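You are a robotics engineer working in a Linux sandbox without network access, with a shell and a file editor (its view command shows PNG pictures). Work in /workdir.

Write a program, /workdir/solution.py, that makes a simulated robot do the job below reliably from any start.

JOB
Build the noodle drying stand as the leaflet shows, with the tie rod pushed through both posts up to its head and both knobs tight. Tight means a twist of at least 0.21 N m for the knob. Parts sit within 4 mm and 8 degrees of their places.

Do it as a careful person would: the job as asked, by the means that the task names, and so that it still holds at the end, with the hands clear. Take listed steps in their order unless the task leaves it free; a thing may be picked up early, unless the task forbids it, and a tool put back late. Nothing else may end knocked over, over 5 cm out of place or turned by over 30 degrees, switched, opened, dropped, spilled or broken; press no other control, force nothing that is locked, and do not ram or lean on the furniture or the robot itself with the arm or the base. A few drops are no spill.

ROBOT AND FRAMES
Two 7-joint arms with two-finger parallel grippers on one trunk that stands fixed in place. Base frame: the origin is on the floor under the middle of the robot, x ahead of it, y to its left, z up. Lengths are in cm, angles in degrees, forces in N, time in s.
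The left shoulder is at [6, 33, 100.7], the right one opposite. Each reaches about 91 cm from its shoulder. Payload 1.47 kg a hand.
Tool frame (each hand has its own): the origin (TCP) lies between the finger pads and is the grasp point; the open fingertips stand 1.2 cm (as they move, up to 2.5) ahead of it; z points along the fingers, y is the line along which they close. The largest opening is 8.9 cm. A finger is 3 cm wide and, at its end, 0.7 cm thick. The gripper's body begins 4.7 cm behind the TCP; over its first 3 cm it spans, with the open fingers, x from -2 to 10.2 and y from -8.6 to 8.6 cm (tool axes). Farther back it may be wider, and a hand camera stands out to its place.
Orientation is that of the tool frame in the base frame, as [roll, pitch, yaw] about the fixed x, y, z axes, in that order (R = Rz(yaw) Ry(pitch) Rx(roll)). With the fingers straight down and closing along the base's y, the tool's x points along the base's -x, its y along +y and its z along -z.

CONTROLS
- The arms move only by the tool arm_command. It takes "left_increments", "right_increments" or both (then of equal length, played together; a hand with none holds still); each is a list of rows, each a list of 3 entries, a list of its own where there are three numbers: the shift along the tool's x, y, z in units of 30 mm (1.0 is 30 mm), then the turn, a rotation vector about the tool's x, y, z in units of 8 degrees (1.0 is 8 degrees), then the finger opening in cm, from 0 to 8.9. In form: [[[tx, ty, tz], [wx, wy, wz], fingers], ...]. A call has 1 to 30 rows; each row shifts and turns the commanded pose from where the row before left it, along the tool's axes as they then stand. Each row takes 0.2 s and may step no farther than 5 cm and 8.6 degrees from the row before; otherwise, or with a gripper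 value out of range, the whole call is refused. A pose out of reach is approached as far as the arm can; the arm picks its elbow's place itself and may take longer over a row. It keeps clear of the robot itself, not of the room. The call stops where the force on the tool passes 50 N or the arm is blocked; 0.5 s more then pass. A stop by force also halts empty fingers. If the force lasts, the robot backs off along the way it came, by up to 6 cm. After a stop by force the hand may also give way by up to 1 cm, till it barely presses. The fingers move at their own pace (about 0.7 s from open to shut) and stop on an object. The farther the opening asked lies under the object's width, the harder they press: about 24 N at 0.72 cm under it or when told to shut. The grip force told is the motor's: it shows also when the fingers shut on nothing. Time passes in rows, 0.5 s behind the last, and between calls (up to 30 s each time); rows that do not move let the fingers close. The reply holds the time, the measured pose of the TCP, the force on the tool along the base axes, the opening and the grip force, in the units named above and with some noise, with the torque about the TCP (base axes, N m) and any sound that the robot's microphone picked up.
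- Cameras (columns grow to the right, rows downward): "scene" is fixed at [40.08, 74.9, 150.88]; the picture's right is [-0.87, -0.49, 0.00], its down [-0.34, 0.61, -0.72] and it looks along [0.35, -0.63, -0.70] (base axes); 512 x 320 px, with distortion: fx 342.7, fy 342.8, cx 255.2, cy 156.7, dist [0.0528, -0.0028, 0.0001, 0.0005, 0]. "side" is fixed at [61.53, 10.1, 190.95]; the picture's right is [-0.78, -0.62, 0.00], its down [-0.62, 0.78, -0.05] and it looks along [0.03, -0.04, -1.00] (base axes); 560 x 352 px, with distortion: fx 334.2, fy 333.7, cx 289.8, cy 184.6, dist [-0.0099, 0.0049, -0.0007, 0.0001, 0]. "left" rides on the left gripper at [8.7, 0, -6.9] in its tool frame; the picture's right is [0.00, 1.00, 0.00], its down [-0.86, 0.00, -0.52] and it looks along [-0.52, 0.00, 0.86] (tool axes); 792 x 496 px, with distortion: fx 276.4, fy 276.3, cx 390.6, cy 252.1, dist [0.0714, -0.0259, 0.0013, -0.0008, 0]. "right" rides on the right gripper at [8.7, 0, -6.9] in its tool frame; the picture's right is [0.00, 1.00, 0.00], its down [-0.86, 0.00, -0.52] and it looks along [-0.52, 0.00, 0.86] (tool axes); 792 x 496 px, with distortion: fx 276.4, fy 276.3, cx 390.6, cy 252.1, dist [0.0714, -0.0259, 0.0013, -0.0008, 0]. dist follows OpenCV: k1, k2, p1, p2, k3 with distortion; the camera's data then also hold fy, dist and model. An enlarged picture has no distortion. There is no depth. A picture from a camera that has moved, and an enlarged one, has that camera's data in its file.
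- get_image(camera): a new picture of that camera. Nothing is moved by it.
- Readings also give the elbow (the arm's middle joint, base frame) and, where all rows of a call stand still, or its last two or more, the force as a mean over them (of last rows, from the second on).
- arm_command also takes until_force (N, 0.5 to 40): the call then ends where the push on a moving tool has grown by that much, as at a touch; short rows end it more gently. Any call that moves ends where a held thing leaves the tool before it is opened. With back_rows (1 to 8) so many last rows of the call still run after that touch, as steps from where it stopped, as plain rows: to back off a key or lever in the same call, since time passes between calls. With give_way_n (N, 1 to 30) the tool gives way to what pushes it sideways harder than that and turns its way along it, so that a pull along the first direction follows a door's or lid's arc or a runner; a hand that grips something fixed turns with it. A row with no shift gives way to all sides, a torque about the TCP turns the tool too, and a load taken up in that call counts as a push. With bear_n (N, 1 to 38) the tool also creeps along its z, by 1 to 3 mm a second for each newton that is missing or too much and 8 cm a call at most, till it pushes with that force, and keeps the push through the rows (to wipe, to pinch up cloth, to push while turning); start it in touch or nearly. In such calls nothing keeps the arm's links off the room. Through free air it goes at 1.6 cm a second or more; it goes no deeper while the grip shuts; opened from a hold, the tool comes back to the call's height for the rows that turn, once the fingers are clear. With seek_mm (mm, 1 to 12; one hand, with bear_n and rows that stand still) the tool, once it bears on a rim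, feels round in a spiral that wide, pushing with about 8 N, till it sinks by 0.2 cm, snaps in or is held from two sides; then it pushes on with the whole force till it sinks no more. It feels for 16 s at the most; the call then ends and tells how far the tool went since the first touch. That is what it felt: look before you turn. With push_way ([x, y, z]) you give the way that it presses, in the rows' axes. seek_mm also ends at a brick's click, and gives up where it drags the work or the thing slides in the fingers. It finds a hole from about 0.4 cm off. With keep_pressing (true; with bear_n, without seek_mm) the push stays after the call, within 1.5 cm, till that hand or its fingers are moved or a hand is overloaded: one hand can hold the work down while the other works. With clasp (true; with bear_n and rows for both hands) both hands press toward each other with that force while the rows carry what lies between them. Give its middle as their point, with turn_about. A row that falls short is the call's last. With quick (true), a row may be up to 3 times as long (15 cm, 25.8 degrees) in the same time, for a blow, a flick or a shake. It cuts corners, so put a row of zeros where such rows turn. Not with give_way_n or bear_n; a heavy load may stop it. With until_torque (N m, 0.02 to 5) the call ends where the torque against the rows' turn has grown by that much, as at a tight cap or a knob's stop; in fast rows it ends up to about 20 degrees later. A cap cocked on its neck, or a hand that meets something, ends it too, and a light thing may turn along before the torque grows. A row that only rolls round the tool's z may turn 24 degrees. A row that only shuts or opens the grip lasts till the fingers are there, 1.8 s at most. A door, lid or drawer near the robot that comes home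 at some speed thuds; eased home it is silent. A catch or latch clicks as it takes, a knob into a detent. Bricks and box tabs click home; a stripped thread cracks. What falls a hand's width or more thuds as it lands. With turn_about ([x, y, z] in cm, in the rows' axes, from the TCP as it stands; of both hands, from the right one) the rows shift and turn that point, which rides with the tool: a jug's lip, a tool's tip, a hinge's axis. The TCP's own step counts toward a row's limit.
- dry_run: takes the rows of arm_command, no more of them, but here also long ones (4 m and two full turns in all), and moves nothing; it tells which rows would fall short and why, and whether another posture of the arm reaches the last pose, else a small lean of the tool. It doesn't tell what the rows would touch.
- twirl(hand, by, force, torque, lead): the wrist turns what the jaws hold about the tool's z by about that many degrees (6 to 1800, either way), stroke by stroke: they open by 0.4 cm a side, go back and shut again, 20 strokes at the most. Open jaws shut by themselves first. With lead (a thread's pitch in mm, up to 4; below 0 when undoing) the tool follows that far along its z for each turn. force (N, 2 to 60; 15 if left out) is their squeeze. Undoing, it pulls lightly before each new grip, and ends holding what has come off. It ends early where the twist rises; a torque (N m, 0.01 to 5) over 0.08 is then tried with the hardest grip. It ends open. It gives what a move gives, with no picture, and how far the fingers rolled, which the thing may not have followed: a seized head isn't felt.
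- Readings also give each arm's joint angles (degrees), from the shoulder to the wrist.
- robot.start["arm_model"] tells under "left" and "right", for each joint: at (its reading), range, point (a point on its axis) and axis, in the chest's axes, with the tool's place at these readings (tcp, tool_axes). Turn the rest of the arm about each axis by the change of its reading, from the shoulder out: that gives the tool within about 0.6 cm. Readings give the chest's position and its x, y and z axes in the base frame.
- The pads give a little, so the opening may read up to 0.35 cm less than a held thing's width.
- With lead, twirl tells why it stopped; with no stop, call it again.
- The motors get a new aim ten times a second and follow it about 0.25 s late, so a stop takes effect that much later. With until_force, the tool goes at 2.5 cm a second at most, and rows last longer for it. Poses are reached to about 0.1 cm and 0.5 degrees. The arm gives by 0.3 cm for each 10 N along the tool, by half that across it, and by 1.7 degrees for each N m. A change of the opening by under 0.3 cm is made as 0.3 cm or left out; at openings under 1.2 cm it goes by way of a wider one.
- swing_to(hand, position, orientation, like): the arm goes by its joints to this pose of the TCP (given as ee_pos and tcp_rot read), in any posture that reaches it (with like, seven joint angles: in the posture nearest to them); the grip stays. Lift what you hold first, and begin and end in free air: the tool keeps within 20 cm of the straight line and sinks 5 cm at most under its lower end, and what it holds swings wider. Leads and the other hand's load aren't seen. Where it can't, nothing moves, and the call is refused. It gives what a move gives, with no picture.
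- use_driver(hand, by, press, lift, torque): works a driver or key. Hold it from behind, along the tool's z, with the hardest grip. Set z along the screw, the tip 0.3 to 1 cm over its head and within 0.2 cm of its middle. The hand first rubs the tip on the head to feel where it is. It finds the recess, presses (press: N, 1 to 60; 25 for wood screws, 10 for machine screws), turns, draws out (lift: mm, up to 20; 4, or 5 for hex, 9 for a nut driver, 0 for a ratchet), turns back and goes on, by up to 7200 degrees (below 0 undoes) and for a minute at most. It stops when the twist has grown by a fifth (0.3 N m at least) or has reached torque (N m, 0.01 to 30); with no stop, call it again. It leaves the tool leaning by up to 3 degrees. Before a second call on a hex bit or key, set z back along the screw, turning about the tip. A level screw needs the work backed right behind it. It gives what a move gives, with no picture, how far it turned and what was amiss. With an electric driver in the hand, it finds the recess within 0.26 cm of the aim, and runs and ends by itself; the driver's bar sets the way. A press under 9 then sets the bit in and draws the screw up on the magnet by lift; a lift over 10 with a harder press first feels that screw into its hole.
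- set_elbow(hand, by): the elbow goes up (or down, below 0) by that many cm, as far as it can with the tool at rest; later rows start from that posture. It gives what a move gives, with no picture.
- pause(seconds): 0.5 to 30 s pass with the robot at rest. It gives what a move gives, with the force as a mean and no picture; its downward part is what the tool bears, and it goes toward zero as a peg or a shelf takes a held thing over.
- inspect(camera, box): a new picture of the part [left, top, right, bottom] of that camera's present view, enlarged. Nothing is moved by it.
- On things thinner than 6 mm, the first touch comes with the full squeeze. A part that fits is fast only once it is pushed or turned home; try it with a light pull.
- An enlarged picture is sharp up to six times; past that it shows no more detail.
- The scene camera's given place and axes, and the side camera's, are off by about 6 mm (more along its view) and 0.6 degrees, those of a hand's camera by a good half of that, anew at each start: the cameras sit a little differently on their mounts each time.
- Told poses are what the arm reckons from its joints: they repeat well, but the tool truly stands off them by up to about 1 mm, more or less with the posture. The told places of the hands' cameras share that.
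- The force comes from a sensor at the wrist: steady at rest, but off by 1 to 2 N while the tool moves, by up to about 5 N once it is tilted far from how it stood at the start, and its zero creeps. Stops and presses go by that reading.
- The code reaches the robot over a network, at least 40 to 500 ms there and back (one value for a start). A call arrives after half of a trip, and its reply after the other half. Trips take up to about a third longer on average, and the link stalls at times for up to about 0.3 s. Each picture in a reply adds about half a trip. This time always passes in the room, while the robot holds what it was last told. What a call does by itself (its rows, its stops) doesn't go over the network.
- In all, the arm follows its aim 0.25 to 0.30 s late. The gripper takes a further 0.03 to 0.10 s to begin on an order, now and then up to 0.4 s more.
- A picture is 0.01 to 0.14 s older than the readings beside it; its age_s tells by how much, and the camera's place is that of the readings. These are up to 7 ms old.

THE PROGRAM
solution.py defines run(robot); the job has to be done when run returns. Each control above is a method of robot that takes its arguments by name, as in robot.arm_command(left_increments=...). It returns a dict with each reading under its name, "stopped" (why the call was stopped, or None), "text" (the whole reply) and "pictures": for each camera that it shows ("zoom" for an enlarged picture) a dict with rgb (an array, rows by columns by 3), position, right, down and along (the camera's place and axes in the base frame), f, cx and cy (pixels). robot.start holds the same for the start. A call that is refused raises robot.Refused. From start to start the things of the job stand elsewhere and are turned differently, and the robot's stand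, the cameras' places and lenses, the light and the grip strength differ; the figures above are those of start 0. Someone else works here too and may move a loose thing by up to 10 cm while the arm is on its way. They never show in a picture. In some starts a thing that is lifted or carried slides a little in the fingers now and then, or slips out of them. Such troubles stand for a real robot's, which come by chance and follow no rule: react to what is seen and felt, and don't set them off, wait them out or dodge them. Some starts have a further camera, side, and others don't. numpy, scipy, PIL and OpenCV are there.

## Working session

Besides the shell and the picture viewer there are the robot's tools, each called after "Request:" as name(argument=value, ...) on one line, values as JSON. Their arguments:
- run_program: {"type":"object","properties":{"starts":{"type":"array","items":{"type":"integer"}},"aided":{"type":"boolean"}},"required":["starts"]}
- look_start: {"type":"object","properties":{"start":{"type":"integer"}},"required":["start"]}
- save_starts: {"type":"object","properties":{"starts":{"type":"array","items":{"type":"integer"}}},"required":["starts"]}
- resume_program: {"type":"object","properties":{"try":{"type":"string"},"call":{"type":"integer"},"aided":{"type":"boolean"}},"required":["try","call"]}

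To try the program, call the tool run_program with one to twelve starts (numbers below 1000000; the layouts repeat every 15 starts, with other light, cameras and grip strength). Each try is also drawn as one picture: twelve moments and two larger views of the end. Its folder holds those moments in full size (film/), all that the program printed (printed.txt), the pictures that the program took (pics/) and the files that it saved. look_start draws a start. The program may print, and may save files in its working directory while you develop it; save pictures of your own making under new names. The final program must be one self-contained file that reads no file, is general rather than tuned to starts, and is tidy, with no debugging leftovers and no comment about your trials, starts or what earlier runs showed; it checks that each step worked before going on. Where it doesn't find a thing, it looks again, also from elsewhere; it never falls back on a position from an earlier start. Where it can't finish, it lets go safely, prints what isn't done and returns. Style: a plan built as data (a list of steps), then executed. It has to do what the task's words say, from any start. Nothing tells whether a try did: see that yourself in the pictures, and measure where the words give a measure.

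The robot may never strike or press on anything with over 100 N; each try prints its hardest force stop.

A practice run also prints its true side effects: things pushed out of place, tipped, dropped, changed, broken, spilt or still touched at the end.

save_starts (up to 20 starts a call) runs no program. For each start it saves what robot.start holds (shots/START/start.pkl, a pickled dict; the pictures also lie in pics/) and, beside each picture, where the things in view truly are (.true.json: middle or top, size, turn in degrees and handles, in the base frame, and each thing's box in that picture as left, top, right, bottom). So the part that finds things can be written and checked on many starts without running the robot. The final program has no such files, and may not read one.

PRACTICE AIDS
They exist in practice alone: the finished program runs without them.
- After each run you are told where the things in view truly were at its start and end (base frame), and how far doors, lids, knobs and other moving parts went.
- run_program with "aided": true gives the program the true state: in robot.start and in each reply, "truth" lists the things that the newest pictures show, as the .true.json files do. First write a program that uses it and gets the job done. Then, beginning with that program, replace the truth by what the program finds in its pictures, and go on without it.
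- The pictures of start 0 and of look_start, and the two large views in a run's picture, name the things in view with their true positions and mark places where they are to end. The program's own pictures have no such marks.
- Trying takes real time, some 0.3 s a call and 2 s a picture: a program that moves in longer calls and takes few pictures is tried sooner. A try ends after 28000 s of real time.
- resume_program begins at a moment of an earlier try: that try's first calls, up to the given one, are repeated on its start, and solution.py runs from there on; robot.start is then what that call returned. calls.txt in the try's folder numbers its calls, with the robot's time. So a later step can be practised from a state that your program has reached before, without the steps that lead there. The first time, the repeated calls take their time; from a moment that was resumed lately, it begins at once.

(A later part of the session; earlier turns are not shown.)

```bash
cd /workdir && cat src/30_vision.py src/35_search.py
```

```text
# ---------------------------------------------------------------- pictures

WOOD_WARMTH, TABLE_WARMTH = 0.65, -0.4      # log(red / blue); metal has none


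class Mount:
    """How a hand camera truly sits, relative to its told pose, and its colour cast."""

    def __init__(self):
        self.T, self.margin, self.cast = np.eye(4), 0.6, 0.0


class View:
    """One picture with its camera, and where both grippers were when it was taken."""

    def __init__(self, picture, mount, tools, gaps):
        self.rgb = np.asarray(picture["rgb"], np.float32)
        axes = Rotation.from_matrix(np.c_[picture["right"], picture["down"], picture["along"]])
        self.told, self.mount = pose(picture["position"], axes.as_matrix()), mount
        self.T = np.eye(4)
        self.focal = np.array([picture["f"], picture.get("fy", picture["f"])])
        self.centre = np.array([picture["cx"], picture["cy"]])
        self.dist = list(picture.get("dist", [0] * 5))
        self.tools, self.grippers = tools, {side: gripper(round(gap, 1)) for side, gap in gaps.items()}
        self.size = np.array(self.rgb.shape[1::-1])
        grey = self.rgb.mean(2, keepdims=True)
        self.contrast = {shiny: cv2.GaussianBlur(light * grey + hue * (self.rgb - grey), (0, 0), 0.6)
                         for shiny, light, hue in ((False, 1.0, 1.5), (True, 0.3, 2.5))}
        smooth = cv2.GaussianBlur(self.rgb, (0, 0), 0.8) + 4
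        self.warmth, self.brightness = np.log(smooth[..., 0] / smooth[..., 2]), np.log(smooth.mean(2))

    @property
    def camera(self):
        return self.told @ self.mount.T @ self.T

    def pixels(self, C):
        """Pixels of points given in the camera's frame; far outside the picture if not in view."""
        depth = np.maximum(C[..., 2], 1e-3)
        x, y = (C[..., 0] / depth).clip(-9, 9), (C[..., 1] / depth).clip(-9, 9)
        k1, k2, p1, p2, k3 = self.dist
        r2 = x * x + y * y
        gain = 1 + r2 * (k1 + r2 * (k2 + r2 * k3))
        uv = np.stack([x * gain + 2 * p1 * x * y + p2 * (r2 + 2 * x * x),
                       y * gain + 2 * p2 * x * y + p1 * (r2 + 2 * y * y)], -1) * self.focal + self.centre
        return np.where((r2 < 2.4)[..., None], uv, -1e3)

    def project(self, P):
        return self.pixels(apply(inv(self.camera), P))

    def grain(self, P):
        """The least offset in pixels that means something at these points: one pixel, or more from close up."""
        return np.maximum(0.06 * self.focal[0] / np.maximum(apply(inv(self.camera), P)[..., 2], 2), 1)

    def shows(self, P, others=(), margin=-0.03):
        """Which points lie in the picture, hidden neither by a gripper nor by one of the other parts."""
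        uv, eye = self.project(P), self.camera[:3, 3]
        seen = ((uv > 4) & (uv < self.size - 5)).all(1)
        solids = [(self.tools[side], shape, self.mount.margin) for side, shape in self.grippers.items()]
        solids += [(part.pose_in(self), part.shape, margin) for part in others]
        for T, shape, grow in solids:
            if seen.any():
                seen[seen] = ~shape.hides(apply(inv(T), eye), apply(inv(T), P[seen]), grow)
        return seen

    def sample(self, image, uv):
        uv = uv.astype(np.float32)
        return cv2.remap(image, uv[..., 0], uv[..., 1], cv2.INTER_CUBIC, borderMode=cv2.BORDER_REPLICATE)


class Edges:
    """The visible edge points of a part in a view, each matched to a colour step in the picture."""

    def __init__(self, view, part, scene, reach):
        self.view, self.part = view, part
        T = part.pose_in(view)
        P, tangent, outward = part.shape.outline(apply(inv(T), view.camera[:3, 3]))
        seen = view.shows(apply(T, P), [p for p in scene if p is not part] + [part])
        P, tangent, outward = P[seen], tangent[seen], outward[seen]
        uv = view.project(apply(T, P))
        along = (view.project(apply(T, P + 0.01 * tangent)) - uv) / 0.01
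        length = np.linalg.norm(along, axis=1)
        long_enough = length * part.shape.spacing > 0.6
        self.P, uv, outward = P[long_enough], uv[long_enough], outward[long_enough]
        grain = view.grain(apply(T, self.P))[:, None]
        along = along[long_enough] / length[long_enough, None] * grain
        across = along[:, ::-1] * [1, -1]
        self.normal = across / grain ** 2
        self.weight = np.minimum(length[long_enough] * part.shape.spacing / 3, 1)
        self.target, self.found = uv, np.zeros(len(uv), bool)
        if len(uv):
            side = np.sign(((view.project(apply(T, self.P + 0.01 * outward)) - uv) * self.normal).sum(1).round(6))
            self._match(uv, along, across, side, reach)

    def _match(self, uv, along, across, side, reach):
        steps = np.arange(-reach - 1.5, reach + 1.6, 0.5)
        line = uv[:, None] + steps[:, None] * across[:, None]
        image = self.view.contrast[self.part.shape.shiny]
        profile = sum(self.view.sample(image, line + k * along[:, None]) for k in (-1, 0, 1)) / 3
        slope = np.linalg.norm(profile[:, 2:] - profile[:, :-2], axis=2)
        before, here, after = slope[:, :-2], slope[:, 1:-1], slope[:, 2:]
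        offsets = steps[2:-2]
        merit = np.where((here >= before) & (here > after), here, 0) * np.exp(-(offsets / reach) ** 2)
        inside = self.view.sample(self.view.warmth, line[:, 2:-2] - 2 * (side[:, None] * across)[:, None])
        inside -= self.view.mount.cast
        merit *= (side[:, None] == 0) | ((inside > TABLE_WARMTH / 2)
                                         & ((inside < WOOD_WARMTH / 2) | (not self.part.shape.shiny)))
        rows, best = np.arange(len(uv)), merit.argmax(1)
        a, b, c = before[rows, best], here[rows, best], after[rows, best]
        offset = offsets[best] + 0.25 * (a - c) / np.minimum(a - 2 * b + c, -1e-6)
        self.found = (merit[rows, best] > 0) & (b > 4)
        self.target = uv + np.where(self.found, offset, 0)[:, None] * across
        self.weight = self.weight * self.found * np.minimum(b / 15, 1)

    def linearise(self):
        """Each point's distance from its match in grains, and how that changes with the part's
        and with the camera's twist."""
        T = inv(self.view.camera) @ self.part.pose_in(self.view)
        C = apply(T, self.P)
        uv = self.view.pixels(C)
        g = np.stack([((self.view.pixels(C + 1e-4 * e) - uv) * self.normal).sum(1) / 1e-4 for e in (X, Y, Z)], 1)
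        g, per_degree = g.clip(-1e3, 1e3), np.pi / 180
        by_part = np.c_[g @ T[:3, :3], np.cross(self.P, g @ T[:3, :3]) * per_degree]
        return ((uv - self.target) * self.normal).sum(1), by_part, -np.c_[g, np.cross(C, g) * per_degree]

    def hits(self):
        return self.found & (np.abs(self.linearise()[0]) < 1.0)


def doubt(shift, turn, frame=np.eye(4)):
    """The weight matrix for a pose that is uncertain by so much along and about the axes of that frame."""
    R, p = inv(frame)[:3, :3], inv(frame)[:3, 3]
    to_frame = np.block([[R, np.radians(np.cross(p, R.T).T)], [np.zeros((3, 3)), R]])
    spreads = np.maximum(np.r_[shift * np.ones(3), turn * np.ones(3)], 1e-3)
    return to_frame.T @ np.diag(spreads ** -2.0) @ to_frame


def fit(pairs, unknowns, scene, reaches=(6, 4, 2.5, 2)):
    """Adjusts the unknowns until the parts' edges lie on those in the pictures.

    pairs are (view, part). unknowns maps a part, mount or view to the doubt about its pose.
    Returns the share of edge points that match, and their number.
    """
    slot = {thing: slice(6 * i, 6 * i + 6) for i, thing in enumerate(unknowns)}
    first = {thing: thing.T.copy() for thing in unknowns}
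    prior = block_diag(*unknowns.values())
    for reach in reaches:
        matched = [Edges(view, part, scene, reach) for view, part in pairs]
        for cutoff in (1.5 * reach, reach, 0.7 * reach, 0.7 * reach):
            H, b = prior.copy(), -prior @ np.concatenate([untwist(inv(first[thing]) @ thing.T) for thing in unknowns])
            for edges in matched:
                r, by_part, by_camera = edges.linearise()
                J = np.zeros((len(r), len(b)))
                for thing, block in ((edges.part, by_part), (edges.view, by_camera), (edges.view.mount, by_camera)):
                    if thing in slot:
                        J[:, slot[thing]] = block
                w = edges.weight * np.maximum(1 - (r / cutoff) ** 2, 0) ** 2
                H += J.T @ (J * w[:, None])
                b -= J.T @ (r * w)
            step = np.linalg.solve(H, b)
            for thing in unknowns:
                thing.T = thing.T @ twist(step[slot[thing]])
    hits = np.concatenate([edges.hits() for edges in matched])
    return hits.sum() / max(len(hits), 1), int(hits.sum())


def end_shift(rod, views, scene, reach=3.0):
    """How far along its axis a rod lies off its pose. Its ends are where the shaft's even shading first breaks."""
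    radius, *ends = rod.shape.cylinders[0]
    step, others = 0.04, [part for part in scene if part is not rod]
    shifts = np.arange(-reach - 1, reach + 1, step)
    evidence = -0.08 * np.abs(shifts) - 99.0 * (np.abs(shifts) > reach)
    for view, (end, outward) in itertools.product(views, zip(ends, (-1, 1))):
        T = rod.pose_in(view)
        eye = apply(inv(T), view.camera[:3, 3])
        if rod.shape.contains(np.array([[radius + 0.1, 0, end + outward]]))[0] and (eye[2] - end) * outward > 0:
            continue        # a head hides this end
        t = np.arctan2(eye[1], eye[0]) + np.radians([-50, -25, 0, 25, 50])
        P = apply(T, radius * np.c_[np.cos(t), np.sin(t), 0 * t] + (end + shifts)[:, None, None] * Z)
        seen = view.shows(P.reshape(-1, 3), others, 0.3).reshape(P.shape[:2]).sum(1) > 3
        if seen.sum() < 20:
            continue
        uv = view.project(P)
        density = np.median(np.linalg.norm(np.diff(uv, axis=0), axis=2)[seen[1:]] / view.grain(P)[1:][seen[1:]])
        grain = int(np.clip(round(1 / density), 1, 10))
        colour = view.sample(view.contrast[False], uv)
        jump = np.median(np.linalg.norm(np.roll(colour, grain, 0) - np.roll(colour, -grain, 0), axis=2), axis=1)
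        jump = np.log((jump + 15) / (2 * np.median(jump[seen]) + 15)).clip(0) * binary_erosion(seen, None, 2 * grain)
        inner = np.maximum.accumulate(np.r_[np.zeros(3 * grain), jump[::outward]])[:len(jump)][::outward]
        evidence += (jump - inner) * min(1, 4 / grain)
    return shifts[evidence.argmax()] if evidence.max() > 0.12 else 0.0


def spots_seen(part, views, scene):
    """Whether the pictures show the part's dark spots where its pose has them: from -1 for no to 1 for yes."""
    votes, weights = 0.0, 0.5
    for view in views if part.shape.spots else ():
        T, others = part.pose_in(view), [other for other in scene if other is not part]
        dark, normal, light, contrast = part.shape.spots
        sight = apply(inv(T), view.camera[:3, 3]) - dark
        facing = (sight * normal).sum(1) / np.linalg.norm(sight, axis=1)
        dark, light = apply(T, dark), apply(T, light)
        weight = (facing - 0.3).clip(0) * view.shows(dark, others) * view.shows(light, others)
        here, beside = view.sample(view.brightness, view.project(np.array([dark, light])))
        votes += weight @ ((beside - here) / contrast - 1).clip(-1, 1)
        weights += weight.sum()
    return votes / weights


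def likeliest(part, motions, views, scene, most=4):
    """Of the poses to which the motions take a part, those in which its outline best divides its colour from others."""
    guesses = np.array(list(motions)) @ part.T
    scores = np.zeros(len(guesses))
    for view in views:
        T, warmth = part.pose_in(view), view.warmth - view.mount.cast
        likeness = (2 - np.abs(warmth) / 0.14 if part.shape.shiny else warmth / 0.2 - 1).clip(0, 1).astype(np.float32)
        P, _, outward = part.shape.outline(apply(inv(T), view.camera[:3, 3]))
        rim = outward.any(1) & view.shows(apply(T, P), [other for other in scene if other is not part])
        frames = T @ inv(part.T) @ guesses
        for side in (-1, 1) if rim.any() else ():
            points = (P + 0.3 * side * outward)[rim][::2] @ frames[:, :3, :3].swapaxes(1, 2) + frames[:, None, :3, 3]
            scores -= side * view.sample(likeness, view.project(points)).sum(1)
    return list(guesses[np.argsort(-scores)[:most]])

# ---------------------------------------------------------------- finding parts

AREA, CELL = np.array([[53.0, -66.0], [96.0, 66.0]]), 0.25


class Kind:
    """A kind of part: its colour, and the box (length, width, height) that it about fills.

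    spine is that box's pose in the part's frame. lies are the rolls about the box's length, each with a turn on
    the table, after which the part looks different. lift is how high it lies over the table, in its holder.
    """

    def __init__(self, name, shape, colour, size, spine, lies=((0, 0),), lift=0.0):
        self.name, self.shape, self.colour, self.spine = name, shape, colour, spine
        self.length, self.width, self.height = size
        self.lies, self.lift = list(lies), lift

    def breadth(self, roll):
        return self.height if roll % 180 == 90 else self.width

    def rests(self, lift):
        """The poses in which the part can lie along x, that high over the origin; the plain one first."""
        return [pose((lift + self.breadth(roll + 90) / 2) * Z, rot(Z, turn) @ rot(X, roll)) @ inv(self.spine)
                for roll, turn in self.lies]

    def twins(self, T):
        """The poses in which the part fills about the same box as at T."""
        return [T @ self.spine @ pose(R=rot(Z, turn) @ rot(X, roll)) @ inv(self.spine) for roll, turn in self.lies]


ALONG_Y, ALONG_Z = rot(Z, -90), rot(Y, -90)
KINDS = {kind.name: kind for kind in (
    Kind("board", BOARD, "wood", (32, 15, BOARD_THICK), pose(-BOARD_THICK / 2 * Z, ALONG_Y)),
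    Kind("pan", PAN, "metal", (2 * PAN_Y, 2 * PAN_X, PAN_HIGH), pose(PAN_HIGH / 2 * Z, ALONG_Y)),
    Kind("post", POST, "wood", (19.6, 2 * POST_HALF, 2 * POST_HALF), pose(9.8 * Z, ALONG_Z),
         itertools.product((0, 90), (0, 180))),
    Kind("tie rod", TIE, "metal", (TIE_LONG, 2 * TIE_RADIUS, 2 * TIE_RADIUS), pose(TIE_LONG / 2 * Z, ALONG_Z),
         [(0, 0), (0, 180)], lift=1.2),
    Kind("bar", BAR, "dark", (BAR_LONG, 2 * BAR_HALF, BAR_HIGH), pose(BAR_HIGH / 2 * Z),
         [(roll, 0) for roll in range(0, 360, 90)]),
    Kind("knob", KNOB, "red", (2 * KNOB_RADIUS, 2 * KNOB_RADIUS, KNOB_HIGH), pose(KNOB_HIGH / 2 * Z),
         [(0, 0), (180, 0)] + [(90, turn) for turn in range(0, 360, 45)]),
    Kind("rod", ROD, "wood", (ROD_LONG, 2 * ROD_RADIUS, 2 * ROD_RADIUS), pose(R=ALONG_Z), lift=1.2))}


def resting_doubt(part):
    """The doubt about a loose part's pose. In a holder its height and slope are a little open; askew, wide open."""
    lift, tilt = (0.8, 4) if part.askew else (0.15, 0.5) if KINDS[part.name].lift else (0.05, 0)
    return lambda T: doubt([1, 1, lift], [tilt, tilt, 3], pose(KINDS[part.name].spine[:3, 3], T[:3, :3].T))


def colour_map(views, colour, table, height, known):
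    """How far each cell, that high over the table, has the colour; and which are seen apart from the known parts."""
    cells = np.stack(np.meshgrid(*(np.arange(a, b, CELL) for a, b in AREA.T), [table + height], indexing="ij"), -1)
    cells = cells[:, :, 0]
    total, weight = np.zeros(cells.shape[:2]), np.zeros(cells.shape[:2])
    for view in views:
        sight = view.camera[:3, 3] - cells
        behind = (cells - sight * height / sight[..., 2:])[::2, ::2] + [CELL / 2, CELL / 2, 0]
        seen = view.shows(behind.reshape(-1, 3), known, 0.2).reshape(behind.shape[:2])
        seen = np.kron(seen, np.ones((2, 2), bool))
        if seen.sum() < 100:
            continue
        c = np.log(view.sample(view.rgb, view.project(cells)).clip(0) + 4)
        c = np.stack([c[..., 0] - c[..., 2], c[..., 0] - c[..., 1], c.mean(2)], -1)
        bluest = c[seen][c[seen][:, 0] < np.percentile(c[seen][:, 0], 40)]
        warm, red, bright = np.moveaxis(c - np.median(bluest, axis=0), -1, 0)
        margins = {"wood": (warm - 0.6, bright + 0.2, 0.72 - red), "dark": (warm - 0.45, -0.05 - bright, 0.85 - red),
                   "red": (red - 0.72,), "metal": (warm - 0.2, 0.65 - warm, bright + 0.2), "bare": (0.25 - warm,)}
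        steep = seen * (sight[..., 2] / np.linalg.norm(sight, axis=2)) ** 12
        total += steep * (0.5 + 5 * np.min(margins[colour], axis=0)).clip(0, 1)
        weight += steep
    return (total / np.maximum(weight, 1e-12)).astype(np.float32), weight > 0


def patches(kind, views, table, known, most):
    """The best patches that have the kind's colour and outline: how well they do, and their poses on the table."""
    shade, seen = colour_map(views, kind.colour, table, kind.lift + 0.8 * kind.height, known)
    n = int((np.hypot(kind.length, kind.width) / 2 + 2) / CELL)
    u, v = np.mgrid[-n:n + 1, -n:n + 1] * CELL
    yaws, scores = np.arange(-90, 90, 2 if kind.length > 5 else 90), []
    for c, s in zip(np.cos(np.radians(yaws)), np.sin(np.radians(yaws))):
        end, side = np.abs(u * c + v * s) - kind.length / 2, np.abs(v * c - u * s) - kind.width / 2
        inside, flanks, ends = (end < 0) & (side < 0), (end < 0) & (side > 0.3) & (side < 1.3), \
            (side < 0) & (end > 0.3) & (end < 1.8)
        kernel = inside / inside.sum() - 0.8 * flanks / flanks.sum() - 0.2 * ends / ends.sum()
        scores.append(cv2.filter2D(np.where(seen, shade, 0.25).astype(np.float32), -1, kernel.astype(np.float32),
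                                   borderType=cv2.BORDER_CONSTANT))
    best, yaw = np.max(scores, axis=0), yaws[np.argmax(scores, axis=0)]
    x, y = np.indices(best.shape) * CELL + AREA[0][:, None, None]
    found = []
    while len(found) < most and best.max() > 0.4:
        at = np.unravel_index(best.argmax(), best.shape)
        T = pose([x[at], y[at], table], rot(Z, yaw[at]))
        found.append((best[at], T))
        u, v = ((x - x[at]) * T[0, k] + (y - y[at]) * T[1, k] for k in (0, 1))
        best[(np.abs(u) < kind.length * 0.8) & (np.abs(v) < kind.width / 2 + 1)] = 0
    return found


def best_fit(part, guesses, doubt_at, views, scene):
    """Fits the part from each guessed pose and keeps the best. Returns the share and number of matches."""
    results = []
    for guess in guesses:
        part.T = guess
        share, count = fit([(view, part) for view in views], {part: doubt_at(guess)}, scene)
        if part.shape.rod:
            part.T = part.T @ pose(end_shift(part, views, scene) * Z)
        merit = share * count / (count + 20) + 0.2 * spots_seen(part, views, scene)
        results.append((merit, share, count, part.T))
    _, share, count, part.T = max(results, key=lambda result: result[0])
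    return share, count


def slides(part, reach):
    """Small motions of a loose part; up to that far along its length, which its long edges do not show."""
    spine = part.T @ KINDS[part.name].spine
    return nudges(pose(spine[:3, 3], rot(Z, heading(spine[:3, 0]))), (0 if part.shape.rod else reach, 0.8, 0), 3 * Z)


def identify(kind, patch, views, scene):
    """The part that best explains a patch, and the share of its edges that match. It may lie askew on other things."""
    flat, askew = (Part(kind.name, kind.shape, patch @ kind.rests(1.2)[0]) for _ in range(2))
    flat.askew = False
    share, count = best_fit(flat, [patch @ rest for rest in kind.rests(kind.lift)], resting_doubt(flat), views, scene)
    results = [(share * (count > 40), flat)]
    if results[0][0] < 0.8:
        guesses = likeliest(askew, nudges(askew.T @ kind.spine, (0, 1.2, 2), (0, 9, 3)), views, scene, 3)
        twins = [twin for guess in guesses for twin in kind.twins(guess)]
        share, count = best_fit(askew, twins, resting_doubt(askew), views, scene)
        if apply(askew.T, kind.shape.points)[:, 2].min() > patch[2, 3] - 0.5:
            results.append((share * (count > 40) - 0.08, askew))
    return max(results, key=lambda result: result[0])


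def find(kind, views, table, scene, most):
    """Up to that many parts of the kind that are not in the scene yet, the surest first."""
    candidates, found = [], []
    for likeness, patch in patches(kind, views, table, scene, most + 2):
        share, part = identify(kind, patch, views, scene)
        note("found", part, likeness, share, part.askew, untwist(part.T @ kind.spine))
        if share > 0.5 and share + likeness > 1.2:
            candidates.append((share + likeness, part))
    for _, part in sorted(candidates, key=lambda candidate: -candidate[0]):
        if not any(touch(part.shape, part.T, other.shape, other.T, -0.35) for other in scene + found):
            found.append(part)
    return found[:most]
```

```bash
cd /workdir && cat src/40_motion.py src/50_job.py
```

```text
# ---------------------------------------------------------------- the arms

PLAIN_POSTURE, JOINT_EASE = np.array([0, 10, 0, 100, 0, 45, 0]), np.array([350, 240, 120, 200, 180, 140, 180])


def facing(yaw, lean=0.0):
    """Tool orientation: fingers down, camera toward yaw, then the fingers leant that way too."""
    return rot(Z, yaw) @ rot(Y, -lean) @ np.diag([1.0, -1.0, -1.0])


class Arm:
    """An arm's joints and lengths."""

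    def __init__(self, model, chest):
        self.points, self.axes, self.zero = np.add(model["point"], chest), model["axis"], np.array(model["at"])
        self.tool = pose(np.add(model["tcp"], chest), np.transpose(model["tool_axes"]))
        self.low, self.high = np.transpose(model["range"]) + [[22], [-22]]
        self.low[5] = -45       # bent back farther, the camera would meet the forearm
        self.shoulder, elbow, wrist = self.points[[0, 3, 4]]
        self.length = np.linalg.norm(elbow - self.shoulder) + np.linalg.norm(wrist - elbow)
        self.wrist = apply(inv(self.tool), wrist)

    def reaches(self, T, spare=1.0):
        """Whether the arm has that much length to spare at the pose, with the wrist not wound up."""
        d = T[:3, 3] + self.wrist[2] * T[:3, 2] - self.shoulder
        length = np.hypot(d @ T[:3, 2], np.linalg.norm(np.cross(d, T[:3, 2])) - np.hypot(*self.wrist[:2]))
        return length < self.length - spare and (apart(T, facing(heading(d), 45)) < 140 or T[2, 2] < -0.9)

    def tool_at(self, joints):
        T = np.eye(4)
        for point, axis, turn in zip(self.points, self.axes, joints - self.zero):
            T = T @ about(point, rot(axis, turn))
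        return T @ self.tool

    def posture(self, first, last):
        """Joint angles for the first pose from which the last is reached with the elbow up and every joint
        far from its ends; and whether both poses can be had that way."""
        def solve(goal, seed):
            def misfit(joints):
                return np.r_[untwist(inv(goal) @ self.tool_at(joints)), (joints - PLAIN_POSTURE) / JOINT_EASE]
            return least_squares(misfit, seed, bounds=(self.low, self.high), ftol=1e-3, x_scale=30)

        turn = -np.sign(self.shoulder[1]) * heading(last[:3, 3] - self.shoulder)
        ends = [solve(last, [turn, 20, 0, 100, roll, 50, -roll]) for roll in (0, 110, -110)]
        start, end = min(((solve(first, end.x), end) for end in ends), key=lambda pair: pair[0].cost + pair[1].cost)
        return start.x, np.abs(np.r_[start.fun[:6], end.fun[:6]]).max() < 0.2


class Hand:
    """One arm with its gripper and camera."""

    def __init__(self, rig, side):
        self.rig, self.side, self.sign = rig, side, 1 if side == "left" else -1
        self.mount, self.opening, self.load, self.trail = Mount(), 8.9, None, []
        self.arm = Arm(rig.robot.start["arm_model"][side], rig.robot.start["chest position"])

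    def read(self, reply):
        R = Rotation.from_euler("xyz", reply[self.side + "_tcp_rot"], degrees=True).as_matrix()
        self.T = pose(reply[self.side + "_ee_pos"], R)
        self.force, self.torque, self.joints = (np.array(reply[self.side + key], float)
                                                for key in ("_ft_force", "_wrist_torque", "_joint angles"))
        self.gap = reply[self.side + "_finger_gap"]

    def miss(self, goal):
        return np.linalg.norm(self.T[:3, 3] - goal[:3, 3])

    def rows(self, goals, step, turn):
        rows, here = [], self.command
        for goal in goals:
            shift, spin = goal[:3, 3] - here[:3, 3], rotvec(inv(here) @ goal)
            n = int(max(np.linalg.norm(shift) / step, np.linalg.norm(spin) / turn)) + 1
            rows += [[(shift @ between(here, goal, i / n)[:3, :3] / n / 3).tolist(), (spin / n / 8).tolist(),
                      self.opening] for i in range(n)]
            here = goal
        return rows

    def arrive(self, goal):
        """Reckons the commanded pose: the servo's small errors are averaged, larger ones made up for at once."""
        near = self.miss(goal) < 0.2 and apart(self.T, goal) < 1
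        self.command = between(goal, self.T, 0.25) if near else self.T

    def play(self, rows, **options):
        """Runs the rows; returns why they were stopped, if they were."""
        way = [self.command]
        for shift, spin, _ in rows:
            way.append(way[-1] @ twist(np.r_[np.multiply(shift, 3), np.multiply(spin, 8)]))
        stopped = self.rig.call("arm_command", **{self.side + "_increments": rows}, **options)["stopped"]
        if stopped:
            fine = [between(a, b, share / 8) for a, b in zip(way, way[1:]) for share in range(8)] + way[-1:]
            last = int(np.argmin([self.miss(T) + apart(self.T, T) / 10 for T in fine]))
            way = fine[:last:8] + [fine[last]]
        self.trail += way[1:]
        self.arrive(way[-1])
        if self.load and ("left the tool" in (stopped or "") or self.gap < self.load.gap - 0.25):
            self.trail = []
            raise Slipped(f"the {self.load.name} slipped out of the fingers")
        return stopped

    def go(self, *goals, step=4.0, turn=8.0, within=0.4):
        """Moves straight through the poses; any stop on the way is trouble."""
        for _ in range(3):
            rows = self.rows(goals, step, turn)
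            for first in range(0, len(rows), 30):
                stopped = self.play(rows[first:first + 30])
                if stopped:
                    raise Trouble(f"the {self.side} hand was stopped: {stopped}")
            goals = goals[-1:]
            if not within < self.miss(goals[0]) < 3:
                break
        if self.miss(goals[0]) > 1.0:
            raise Trouble(f"the {self.side} hand could not get to {goals[0][:3, 3].round(1)}")

    def feel(self, goal, force, step=0.25):
        """Moves slowly toward the pose until the push has grown by that force; tells whether it did."""
        step = max(step, self.miss(goal) / 28)
        return bool(self.play(self.rows([goal], step, 2.0), until_force=force))

    def still(self, rows=1):
        return [[[0, 0, 0], [0, 0, 0], self.opening]] * rows

    def grip(self, opening):
        self.opening = float(np.clip(opening, 0, 8.9))
        self.play(self.still())

    def swing(self, goal, next_goal):
        """Goes by the joints to a pose in free air, in a posture that suits the pose to come."""
        like = self.arm.posture(goal, next_goal)[0].tolist()
        try:
            self.rig.call("swing_to", hand=self.side, position=goal[:3, 3].tolist(), like=like,
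                          orientation=Rotation.from_matrix(goal[:3, :3]).as_euler("xyz", degrees=True).tolist())
            self.arrive(goal)
        except Trouble:
            self.go(goal)


class Rig:
    """The robot's two hands, kept up to date with every reply."""

    def __init__(self, robot):
        self.robot, self.moved = robot, False
        self.left, self.right = self.hands = [Hand(self, side) for side in ("left", "right")]
        for hand in self.hands:
            hand.read(robot.start)
            hand.command = hand.T

    def call(self, name, **arguments):
        if self.moved and name == "get_image":
            time.sleep(0.6)     # a picture is older than its readings, so the arms have to be at rest
        self.moved = name != "get_image"
        try:
            reply = getattr(self.robot, name)(**arguments)
        except self.robot.Refused as refusal:
            raise Trouble(f"{name} was refused: {refusal}")
        if "left_ee_pos" in reply:
            for hand in self.hands:
                hand.read(reply)
        return reply

    def view(self, hand, picture):
        return View(picture, hand.mount, {h.side: h.T for h in self.hands}, {h.side: h.gap for h in self.hands})

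    def look(self, hand):
        return self.view(hand, self.call("get_image", camera=hand.side)["pictures"][hand.side])

# ---------------------------------------------------------------- the workplace

TABLE_GUESS, FREE_AIR = 74.0, 34.0
KIT = {"pan": 1, "knob": 2, "bar": 2, "post": 2, "rod": 6, "tie rod": 1}       # the most distinct first
ENDS = (1, -1)      # of the board: left and right
VIEW_DOUBT = doubt(0.05, 0.06)


def home(hand):
    return pose([42, hand.sign * 38, 110], facing(0, 20))


class Workplace:
    """The robot, and what is known of the board, the parts built onto it and those still loose."""

    def __init__(self, robot):
        self.rig = Rig(robot)
        self.left, self.right = self.rig.hands
        self.table, self.board, self.built, self.loose = TABLE_GUESS, None, {}, []
        self.setbacks = 0

    def other(self, hand):
        return self.left if hand is self.right else self.right

    def hand_at(self, end):
        return self.left if end > 0 else self.right

    def hands_from(self, end):
        return [self.hand_at(end), self.hand_at(-end)]

    @property
    def stand(self):
        return ([self.board] if self.board else []) + list(self.built.values())

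    @property
    def scene(self):
        return self.stand + self.loose + [hand.load for hand in self.rig.hands if hand.load]

    def on_board(self, x, y, z):
        return self.board.T @ pose([x, y, z])

    # -- getting about

    def free(self, hand, T, margin, gap=None, ignore=(), floor=None, other_at=None, room=2.5):
        """Whether the hand can stand at the pose with what it holds, keep the margin from the parts,
        and leave that much room to the other hand."""
        if not hand.arm.reaches(T):
            return False
        movers = [(gripper(round(gap or max(hand.gap, hand.opening), 1)), T), (CAMERA, T)]
        if hand.load and hand.load not in ignore:
            movers.append((hand.load.shape, T @ hand.load.T))
        other = self.other(hand)
        others = [(part.shape, part.T, margin) for part in self.stand + self.loose if part not in ignore]
        for there in other_at or [other.T]:
            others += [(gripper(round(other.gap, 1)), there, room), (CAMERA, there, room)]
        for shape, here in movers:
            P = apply(here, shape.points)
            if P[:, 2].min() < self.table + (margin if floor is None else floor) or P[:, 0].max() > AREA[1, 0]:
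                return False
            if any(touch(shape, here, *thing) for thing in others):
                return False
        return True

    def free_way(self, hand, poses, margin, **options):
        for a, b in zip(poses, poses[1:]):
            n = int(max(np.linalg.norm(a[:3, 3] - b[:3, 3]) / 1.5, apart(a, b) / 5)) + 1
            if not all(self.free(hand, between(a, b, i / n), margin, **options) for i in range(n, 0, -1)):
                return False
        return True

    def route(self, hand, goal, room):
        """The poses of the lowest way to the goal that is clear: straight there, or else up, across and down."""
        start = hand.T
        if self.free_way(hand, [start, goal], 1.0, floor=3, room=room):
            return [goal]

        def legs(T, height):
            sidesteps = [0 * X, -5 * X, 6 * hand.sign * Y, -7 * T[:3, 2], -11 * X, 12 * hand.sign * Y - 5 * X]
            ways = [[T, shifted(T, aside), shifted(T, aside + max(height - T[2, 3], 0) * Z)] for aside in sidesteps]
            return [way for way in ways if self.free_way(hand, way, 0.3, room=room)]

        for height in np.arange(min(start[2, 3], goal[2, 3]), self.table + 42, 4.0):
            for up, down in itertools.product(legs(start, height), legs(goal, height)):
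                if self.free_way(hand, [up[-1], down[-1]], 1.0, floor=3, room=room):
                    return up[1:] + down[::-1]

    def move(self, hand, goal):
        """Goes by a clear way. A wide turn is made by way of the plain pose, lest the wrist be wound up."""
        poses = apart(hand.T, goal) < 130 and self.route(hand, goal, 2.5)
        if not poses and apart(hand.T, goal) > 60:
            plain = pose(hand.T[:3, 3], facing(heading(hand.T[:3, 3] - hand.arm.shoulder), 30))
            hand.go(*self.route(hand, self.overhead(hand, plain), 2.5) or [hand.T])
            poses = self.route(hand, goal, 2.5)
        poses = poses or self.route(hand, goal, 1.0)
        if not poses:
            raise Trouble(f"the {hand.side} hand has no clear way to {goal[:3, 3].round(1)}")
        hand.go(*poses)

    def overhead(self, hand, T):
        """The pose raised into free air, and drawn back as far as the arm's reach asks."""
        T = shifted(T, max(self.table + FREE_AIR - T[2, 3], 0) * Z)
        for _ in range(15):
            if not hand.arm.reaches(T, 3):
                T = shifted(T, 2 * unit((hand.arm.shoulder - T[:3, 3]) * [1, 1, 0]))
        return T

    def travel(self, hand, goal):
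        """Takes an empty hand to the pose through the free air, where the arm regains its plain posture."""
        if hand.miss(goal) < 3 and apart(hand.T, goal) < 10:
            return self.move(hand, goal)
        if hand.T[2, 3] < self.table + FREE_AIR - 1 and hand.T[0, 3] > AREA[0, 0] - 4:
            self.move(hand, self.overhead(hand, hand.T))
        hand.swing(self.overhead(hand, goal), goal)
        if hand.miss(goal) > 0.5:
            self.move(hand, goal)

    def withdraw(self, *hands):
        """Takes the hands out of the way, the higher one first."""
        for hand in sorted(hands or self.rig.hands, key=lambda hand: -hand.T[2, 3]):
            if hand.miss(home(hand)) > 1:
                self.travel(hand, home(hand))

    def back_off(self, hand):
        """Eases an empty hand out of a tight place, by feel and the freest way."""
        if not self.free(hand, hand.T, 0.6):
            ways = [6 * unit(way) for way in (Z - hand.T[:3, 2], -hand.T[:3, 2], Z, -X)]
            way = max(ways, key=lambda way: sum(self.free(hand, shifted(hand.T, share * way), share / 2 - 0.1)
                                                for share in np.linspace(0.1, 1, 8)))
            hand.feel(shifted(hand.T, way), 8, 0.5)

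    def watch(self, hand, point, azimuth, elevation, other_at=None, nearest=22):
        """Sets an empty hand where its camera sees the point from about that way."""
        for farther, rise, turn in itertools.product((0, 6, 12), (0, 10, 20), (0, 20 * hand.sign, -15 * hand.sign)):
            R = facing(azimuth + turn + 180, 106 - elevation - rise)
            eye = point + (nearest + farther) * rot(Z, azimuth + turn) @ rot(Y, -elevation - rise) @ X
            T = pose(eye - R @ EYE, R)
            if hand.miss(T) < 2 and apart(hand.T, T) < 5:
                return
            if self.free(hand, T, 2.0, floor=4, other_at=other_at) and hand.arm.posture(self.overhead(hand, T), T)[1]:
                return self.travel(hand, T)
        raise Trouble(f"there is no room for the {hand.side} hand to watch from")

    # -- looking

    def survey(self):
        """Finds the board, calibrates both hand cameras on it, and finds the loose parts."""
        self.board = None
        self.withdraw()
        wide, close = [], []
        for hand in self.rig.hands:
            wide += self.look_over(hand)
            if self.board is None:
                self.find_board(wide)
            close.append(wide[-1])
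            for offset, R in (([-7, hand.sign * 5, 15], facing(-hand.sign * 80)),
                              ([5, hand.sign * 3, 12], facing(0, 44)),
                              ([-4, hand.sign * 13, 13], facing(hand.sign * 85))):
                hand.go(pose(self.board.T[:3, 3] + offset, R))
                close.append(self.rig.look(hand))
            self.withdraw(hand)
        self.calibrate(close)
        self.take_stock(wide)

    def look_over(self, hand):
        """Pictures of that hand's half of the table; after a setback also a slanting one, each time from elsewhere."""
        lookouts, views = [(63, 33, 28), (63, 8, 28)], []
        if self.setbacks:
            lookouts.insert(0, (48, (40, 22, 8)[self.setbacks % 3], 55))
        for x, y, lean in lookouts:
            self.travel(hand, pose([x, hand.sign * y, self.table + FREE_AIR], facing(0, lean)))
            views.append(self.rig.look(hand))
        return views

    def find_board(self, views):
        found = find(KINDS["board"], views, self.table, [], 1)
        if not found:
            raise Trouble("the board is not in sight")
        self.board = found[0]
        if self.board.T[0, 0] < 0:
            self.board.T = self.board.T @ pose(R=rot(Z, 180))

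    def calibrate(self, views):
        """Finds how the cameras sit, and their colour casts, from four pictures of the bare board by each."""
        unknowns = {self.board: doubt(1, [0, 0, 3]), **{hand.mount: doubt(0.4, 0.4) for hand in self.rig.hands}}
        pairs = [(view, self.board) for view in views]
        fit(pairs, unknowns, [], (12, 8, 6, 4))
        share, _ = fit(pairs, {**unknowns, **{view: 3 * VIEW_DOUBT for view in views}}, [], (4, 2.5, 2))
        if share < 0.75:
            for hand in self.rig.hands:
                hand.mount = Mount()
            raise Trouble("the pictures of the board do not agree")
        self.table = self.board.T[2, 3] - BOARD_THICK
        top = apply(self.board.T, [[x, y, 0] for x in (-4, 0, 4) for y in range(-8, 9, 2)])
        for view in views[2::4]:
            view.mount.cast = np.median(view.sample(view.warmth, view.project(top)[None])) - WOOD_WARMTH
            view.mount.margin = 0.15
        note("cal", share, [(untwist(h.mount.T), h.mount.cast) for h in self.rig.hands], untwist(self.board.T))

    def take_stock(self, views):
        """Checks that the loose parts lie where they were last seen, and searches for all others."""
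        for part in list(self.loose):
            share, count = best_fit(part, [part.T], resting_doubt(part), views, self.scene)
            note("stock", part, share, count, views, self.scene)
            if share < 0.65 or count < 30:
                self.loose.remove(part)
        for name, number in KIT.items():
            missing = number - sum(part.name == name for part in self.scene)
            if missing > 0:
                self.loose += find(KINDS[name], views, self.table, self.scene, missing)
        note("loose", [(part.name, part.T[:3, 3].round(1).tolist()) for part in self.loose])

    def follow_stand(self, views, reach=2.0):
        """Measures the board anew, as the first view shows it, and moves along what is built on it."""
        before, pairs = self.board.T.copy(), [(view, self.board) for view in views]
        unknowns = {self.board: doubt([0.3, 0.3, 0.05], [0, 0, 0.5]), **{view: VIEW_DOUBT for view in views[1:]}}

        def guesses():
            yield before
            self.set_stand(before)
            motions = nudges(before, (reach, reach, 0), (0, 0, 2 * reach), max(0.4, reach / 14))
            yield from likeliest(self.board, motions, views, self.scene)

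        for guess in guesses():
            self.set_stand(guess)
            start = self.board.T
            share, count = fit(pairs, unknowns, self.scene)
            found, self.board.T = self.board.T, start
            note("board", share, count, untwist(inv(before) @ found))
            if share > 0.7 and count > 60:
                return self.set_stand(found)
        self.set_stand(before)
        raise Trouble("the board is no longer where it was")

    def set_stand(self, T):
        motion = T @ inv(self.board.T)
        for part in self.stand:
            part.T = motion @ part.T

    def measure(self, part, views, doubt_at, motions=None, good=0.85):
        """Fits a part to the views; unless that is good, also from where the likeliest of the motions take it."""
        before = part.T
        share, count = best_fit(part, [before], doubt_at, views, self.scene)
        if share < good and motions:
            first, part.T = part.T, before
            guesses = [first] + likeliest(part, motions, views, self.scene)
            share, count = best_fit(part, guesses, doubt_at, views, self.scene)
        note("measure", part, share, count, views, self.scene, untwist(inv(before) @ part.T))
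        if share < 0.6 or count < 30:
            part.T = before
            raise Trouble(f"the {part.name} is not seen where it should be")
```

```bash
cd /workdir && cat src/55_handling.py
```

```text
# ---------------------------------------------------------------- handling parts

# How far a part that was just let go may be from its seat, along the board's axes.
SLACK = {"pan": (0.35, 0.35, 0.3), "post": (0.3, 0.3, 0.4), "bar": (1.4, 1.4, 0.3), "rod": (0.35, 0.3, 0.35)}


def pinch(point, yaw, lean, gap, floor):
    """The tool's pose with the lowest corner of its fingertips over the point, at the height floor."""
    R = facing(yaw, lean)
    corner = R @ [-np.clip(lean / 10, -1.5, 1.5), 0, fingertip(gap)]
    drop = fingertip(gap) * np.cos(np.radians(lean)) + 1.5 * abs(np.sin(np.radians(lean)))
    return pose([point[0] - corner[0], point[1] - corner[1], floor + drop], R)


def astride(part, stations, leans, rolls=(0,), depths=(0.72, 0.4)):
    """Grasps of a long part from above, as tool poses with the part's width between the fingers.

    stations are distances from the part's middle. The fingers lean along the part, roll about a round one,
    and reach that deep past its axis.
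    """
    kind = KINDS[part.name]
    spine = part.T @ kind.spine
    if part.shape.rod:
        spine = spine @ pose(R=rot(X, heading([spine[2, 2], -spine[2, 1]])))
    else:
        upward = {roll: (spine[:3, :3] @ rot(X, roll))[2, 2] for roll in range(0, 360, 90)}
        rolls = [roll for roll in upward if upward[roll] > max(upward.values()) - 0.4]
    for station, roll, lean, way, depth in itertools.product(stations, rolls, leans, (0, 180), depths):
        width = kind.breadth(roll)
        yield spine @ pose(station * X, rot(X, roll)) @ pinch([0, 0], way, lean, width, -depth), width


def way_out(T):
    """The direction nearest to straight up in which open fingers can leave a part."""
    return unit(Z - T[2, 1] * T[:3, 1] - 0.01 * T[:3, 2])


def turns(axis, step):
    return [pose(R=rot(axis, angle)) for angle in range(0, 360, step)]


class Transfer:
    """How a part is to be handled: by which hand, with the tool at which pose in the part's frame,
    and to which pose on the board."""

    def __init__(self, hand, part, grasp, seat, width, play):
        self.hand, self.part, self.grasp, self.seat = hand, part, grasp, seat
        self.width, self.opening = width, width + 2 * play


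class Job(Workplace):
    """Picks parts up, brings them to their places, lets them go and checks them."""

    def __init__(self, robot):
        super().__init__(robot)
        self.done, self.failed_grasps = set(), []

    # -- taking

    def transfers(self, hands, parts, grasps, seats, prefer, play):
        """The ways of handling one of the parts that are clear both where it lies and at one of the seats.

        grasps(part) gives tool poses and widths; seats are poses on the board that are all alike; prefer(hand) is
        the tool's best orientation there. The fingers open by play on each side, or by less where room is scarce.
        """
        for play, part, hand in itertools.product((play, 0.2), parts, hands):
            for T, width in grasps(part):
                if any(np.linalg.norm((T - F)[:3, 3]) < 2 and abs(T[:3, 1] @ F[:3, 1]) > 0.97
                       for F in self.failed_grasps):
                    continue
                alone = dict(gap=width + 2 * play, ignore=[part], other_at=[home(self.other(hand))])
                hover = shifted(T, 4 * way_out(T))
                if not (self.free_way(hand, [hover, T], 0.1, **alone) and self.free(hand, hover, 0.6, **alone)):
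                    continue
                grasp = inv(part.T) @ T
                for seat in sorted(seats, key=lambda seat: apart(self.board.T @ seat @ grasp, prefer(hand)))[:6]:
                    there = self.board.T @ seat @ grasp
                    if hand.arm.reaches(shifted(there, 4 * Z)) and self.free(hand, there, 0.1, **alone):
                        yield Transfer(hand, part, grasp, seat, width, play)

    def plan(self, name, hands, side, *wishes):
        """The best transfer of a loose part of that name: of one that may lie on others, or else of the one farthest
        to that side. If there is none, a part is first laid out better."""
        for attempt in range(2):
            parts = sorted((part for part in self.loose if part.name == name),
                           key=lambda part: (not part.askew, -side * part.T[1, 3]))
            if not parts:
                raise Trouble(f"no loose {name} is in sight")
            hands = sorted(hands, key=lambda hand: -hand.sign * parts[0].T[1, 3])
            for transfer in self.transfers(hands, parts, *wishes):
                return transfer
            if not attempt:
                self.lay_out(name, hands, *wishes)
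        raise Trouble(f"no grasp of the {name} is clear")

    def lay_out(self, name, hands, grasps, *wishes):
        """Moves a part to a bare place on the table from which the wishes can be met; a bar may be stood on end."""
        kind, views = KINDS[name], self.take_another_look()
        room = CELL * distance_transform_edt(np.pad(colour_map(views, "bare", self.table, 0, [])[0] > 0.5, 1))
        rests = kind.rests(0)[:4] + [pose(BAR_LONG / 2 * Z, rot(Y, way)) for way in (90, -90) if name == "bar"]
        spins = turns(Z, 20 if name in ("knob", "rod", "tie rod") else 360)
        spots = sorted(itertools.product((58, 66, 74), range(-56, 57, 4)),
                       key=lambda spot: np.hypot(2 * (spot[0] - 65), spot[1] - 40 * hands[0].sign))

        def seats(part, spot):
            lying, found = part.T, []
            for turn, rest in itertools.product(turns(Z, 90), rests):
                part.T = pose([*spot, self.table]) @ turn @ rest
                cells = ((apply(part.T, part.shape.points)[:, :2] - AREA[0]) / CELL + 1).astype(int)
                bare = room[tuple(cells.clip(0, np.subtract(room.shape, 1)).T)].min() > 2
                if bare and any(self.transfers(hands, [part], grasps, *wishes)):
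                    found += [inv(self.board.T) @ part.T @ spin for spin in spins]
            part.T = lying
            return found

        def any_grasps(part):
            if name in ("pan", "knob"):
                return grasps(part)
            return astride(part, (0, -2.5, 2.5, -5, 5, -8, 8), (45, 20, 0, 60), (0, 30, -30))

        for part in [part for part in self.loose if part.name == name]:
            for places in itertools.islice(filter(None, (seats(part, spot) for spot in spots)), 3):
                for transfer in self.transfers(self.hands_from(part.T[1, 3]), [part], any_grasps, places,
                                               lambda hand: facing(0, 45), 0.5):
                    return self.set_down(transfer)

    def set_down(self, transfer):
        hand, part, place = transfer.hand, transfer.part, self.board.T @ transfer.seat
        self.pick(transfer)
        self.move(hand, shifted(place, 3 * Z) @ inv(part.T))
        hand.feel(shifted(place, -0.6 * Z) @ inv(part.T), 2)
        self.let_go(transfer, None)
        self.withdraw(hand)

    def post_watcher(self, transfer, point, azimuth, elevation, nearest=22):
        """Sets the free hand where it sees that point on the board and is not in the other's way."""
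        there = self.board.T @ transfer.seat @ transfer.grasp
        busy = [transfer.part.T @ transfer.grasp, there, shifted(there, 7 * Z)]
        self.watch(self.other(transfer.hand), apply(self.board.T, point), azimuth, elevation, busy, nearest)

    def pick(self, transfer):
        """Takes up a loose part, which is measured on the way in: from beside it and from above."""
        hand, part = transfer.hand, transfer.part
        hand.opening = transfer.opening
        goal = part.T @ transfer.grasp
        outward, out = hand.sign * goal[:3, 1] * np.sign(goal[1, 1]), way_out(goal)
        lookouts = [shifted(goal, up * Z - back * X + aside * outward)
                    for up in (8, 5) for back in (0, 3, 6, 9) for aside in (8, -8)]
        self.travel(hand, next((T for T in lookouts if self.free(hand, T, 1.0)), shifted(goal, 4 * out)))
        views = [self.rig.look(hand)]
        self.measure(part, views, resting_doubt(part), slides(part, 6), good=0.93)
        self.move(hand, shifted(part.T @ transfer.grasp, 4 * out))
        views.append(self.rig.look(hand))
        self.measure(part, views, resting_doubt(part))
        if spots_seen(part, views, self.scene) < -0.3:
            best_fit(part, KINDS[part.name].twins(part.T), resting_doubt(part), views, self.scene)
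            raise Trouble(f"the {part.name} lies another way round than it seemed")
        self.close_on(transfer, out)
        hand.go(shifted(hand.T, 4 * Z), step=2)

    def close_on(self, transfer, out):
        """Brings the open fingers round the part, against that direction, and shuts them."""
        hand, part, goal = transfer.hand, transfer.part, transfer.part.T @ transfer.grasp
        hand.go(shifted(goal, 2.5 * out))
        self.failed_grasps.append(goal)
        if hand.feel(goal, 5, 0.5) and (hand.T - goal)[:3, 3] @ out > 0.25:
            raise Trouble(f"the fingers met something on their way to the {part.name}")
        hand.grip(0)
        if abs(hand.gap - transfer.width) > 0.4 or hand.gap < 0.1:
            raise Trouble(f"the fingers did not close on the {part.name}")
        self.failed_grasps.pop()
        self.forget(part)
        part.T, part.hand, part.gap = inv(hand.T) @ part.T, hand, hand.gap
        hand.load, hand.trail = part, [hand.command]

    def forget(self, part):
        self.loose = [other for other in self.loose if other is not part]
        self.built = {key: other for key, other in self.built.items() if other is not part}

    # -- measuring

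    def look(self, hand, ends=()):
        """Pictures from the working hand and the other; the board and its posts at these ends are measured."""
        views = [self.rig.look(h) for h in (hand, self.other(hand))]
        self.follow_stand(views)
        for end in ends:
            self.measure_upright(end, views)
        return views

    def measure_upright(self, end, views):
        """Measures how a post leans in its socket; by its bar, once it has one."""
        post, bar = self.built["post", end], self.built.get(("bar", end))
        upright = self.on_board(0, end * SOCKET_Y, -SOCKET_DEPTH)
        foot = upright[:3, 3]
        if bar:
            before = bar.T
            self.measure(bar, views, lambda T: doubt(0.3, [1, 1, 3]), nudges(upright, turns=(4, 4, 4), step=0.3), 0.73)
            post.T = about(foot, turn_onto(Z, bar.T[:3, 3] - foot)) @ upright
            if ("knob", end) in self.built:
                self.built["knob", end].T = shifted(self.built["knob", end].T, (bar.T - before)[:3, 3])
            note("bar on board", untwist(inv(self.board.T) @ bar.T))
        else:
            post.T = upright
            self.measure(post, views, lambda T: doubt([0.04, 0.04, 0.03], [1.5, 1.5, 0.5]),
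                         nudges(upright, turns=(3, 3, 0), step=0.3))
            note("post on board", untwist(inv(self.board.T) @ post.T))

    def measure_load(self, hand, views, droop=0.7):
        """Measures how the held part sits in the fingers; it may have slid or turned between the pads."""
        pads = pose(1.5 * Z)
        self.measure(hand.load, views, lambda T: doubt([0.5, 0.1, 0.5], [droop, 3, droop], inv(T) @ pads),
                     nudges(pads, (1.2, 0, 1.2), (0, 21, 0)))

    # -- placing

    def aim(self, hand, target, ends=(), **options):
        """Brings the held part to the pose target(), by what the cameras show of it and of the stand."""
        for _ in range(3):
            hand.go(target() @ inv(hand.load.T))
            self.measure_load(hand, self.look(hand, ends), **options)
            goal = target() @ inv(hand.load.T)
            note("aim error", untwist(inv(target()) @ hand.T @ hand.load.T))
            if hand.miss(goal) < 0.4 and apart(hand.T, goal) < 2:
                break
        hand.go(goal)

    def lower(self, hand, above, hover, force, ends=(), **options):
        """Feels the held part down into its place; if it lands on a rim, it is lifted and aimed anew.

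        above(height) is the part's pose that far over its place.
        """
        for nudge in 0.12 * np.array([0 * X, 0 * X, X, -X, Y, -Y]):
            self.aim(hand, lambda: shifted(above(hover), nudge), ends, **options)
            hand.feel(shifted(above(-0.5), nudge) @ inv(hand.load.T), force)
            height = (hand.T @ hand.load.T - above(0))[2, 3]
            note("lowered to", height, untwist(inv(above(0)) @ hand.T @ hand.load.T))
            if height < 0.3:
                return
        raise Trouble(f"the {hand.load.name} does not go into its place")

    def unload(self, hand):
        """From now on the held part counts as built, if it has a place in the stand, or else as loose."""
        part = hand.load
        part.T, part.hand, part.askew, hand.load = hand.T @ part.T, None, True, None
        if part.key:
            self.built[part.key] = part
        else:
            self.loose.append(part)

    def let_go(self, transfer, key, away=None):
        """Opens the fingers and draws them off the part: by that shift, or else upward."""
        hand, part = transfer.hand, transfer.part
        part.key, part.seat = key, transfer.seat
        self.unload(hand)
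        hand.grip(transfer.opening)
        hand.go(shifted(hand.T, 4 * way_out(hand.T) if away is None else away), step=2)

    def confirm(self, part, views):
        """Checks a part that was let go; if it is not in its place, it counts as loose again."""
        try:
            self.measure(part, views, lambda T: doubt(0.3, 2), slides(part, 1.6), good=0.73)
            error = untwist(inv(self.board.T) @ part.T @ inv(pose(R=part.seat[:3, :3])))
            error[:3] -= part.seat[:3, 3]
            note(part.name, "lies", error)
            if (np.abs(error[:3]) > SLACK[part.name]).any() or np.linalg.norm(error[3:]) > 6:
                raise Trouble(f"the {part.name} is off its place by {error[:3].round(2)} cm")
        except Trouble:
            self.forget(part)
            self.done.discard(part.key)
            self.loose.append(part)
            part.key = None
            raise

    # -- when something goes wrong

    def put_back(self, hand):
        """Takes a held part back along the way it came, to where it was taken."""
        taken = hand.trail[0]
        hand.go(hand.command, *[T for T in hand.trail[::-1] if np.linalg.norm(T[:3, 3] - taken[:3, 3]) > 2.5])
        hand.feel(taken, 5)

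    def clear_away(self):
        """Sets down what is held, opens the fingers and takes the hands home; one that steadies the work last."""
        for hand in sorted((self.right, self.left), key=lambda hand: 1 if hand.load else 0 if hand.opening else 2):
            if hand.load and hand.trail and not hand.load.key:
                with contextlib.suppress(Trouble):
                    self.put_back(hand)
            if hand.load:
                self.unload(hand)
            if hand.opening < hand.gap - 0.05:
                hand.grip(hand.gap + 0.8)
            with contextlib.suppress(Trouble):
                self.back_off(hand)
                self.withdraw(hand)
        self.withdraw()

    def take_another_look(self):
        """Measures the stand and the loose parts anew, and checks the rods and any part that was just let go."""
        views = []
        self.withdraw()
        for hand in self.rig.hands:
            views += self.look_over(hand)
            self.withdraw(hand)
        self.follow_stand([views[len(views) // 2 - 1], views[-1]], 10)
        for key, part in list(self.built.items()):
            if part.name == "rod" or key not in self.done and part.name in SLACK:
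                with contextlib.suppress(Trouble):
                    self.confirm(part, views)
                    self.done.add(key)
        note("views", self.board, views, self.scene)
        self.take_stock(views)
        return views


def note(*things):
    pass
```

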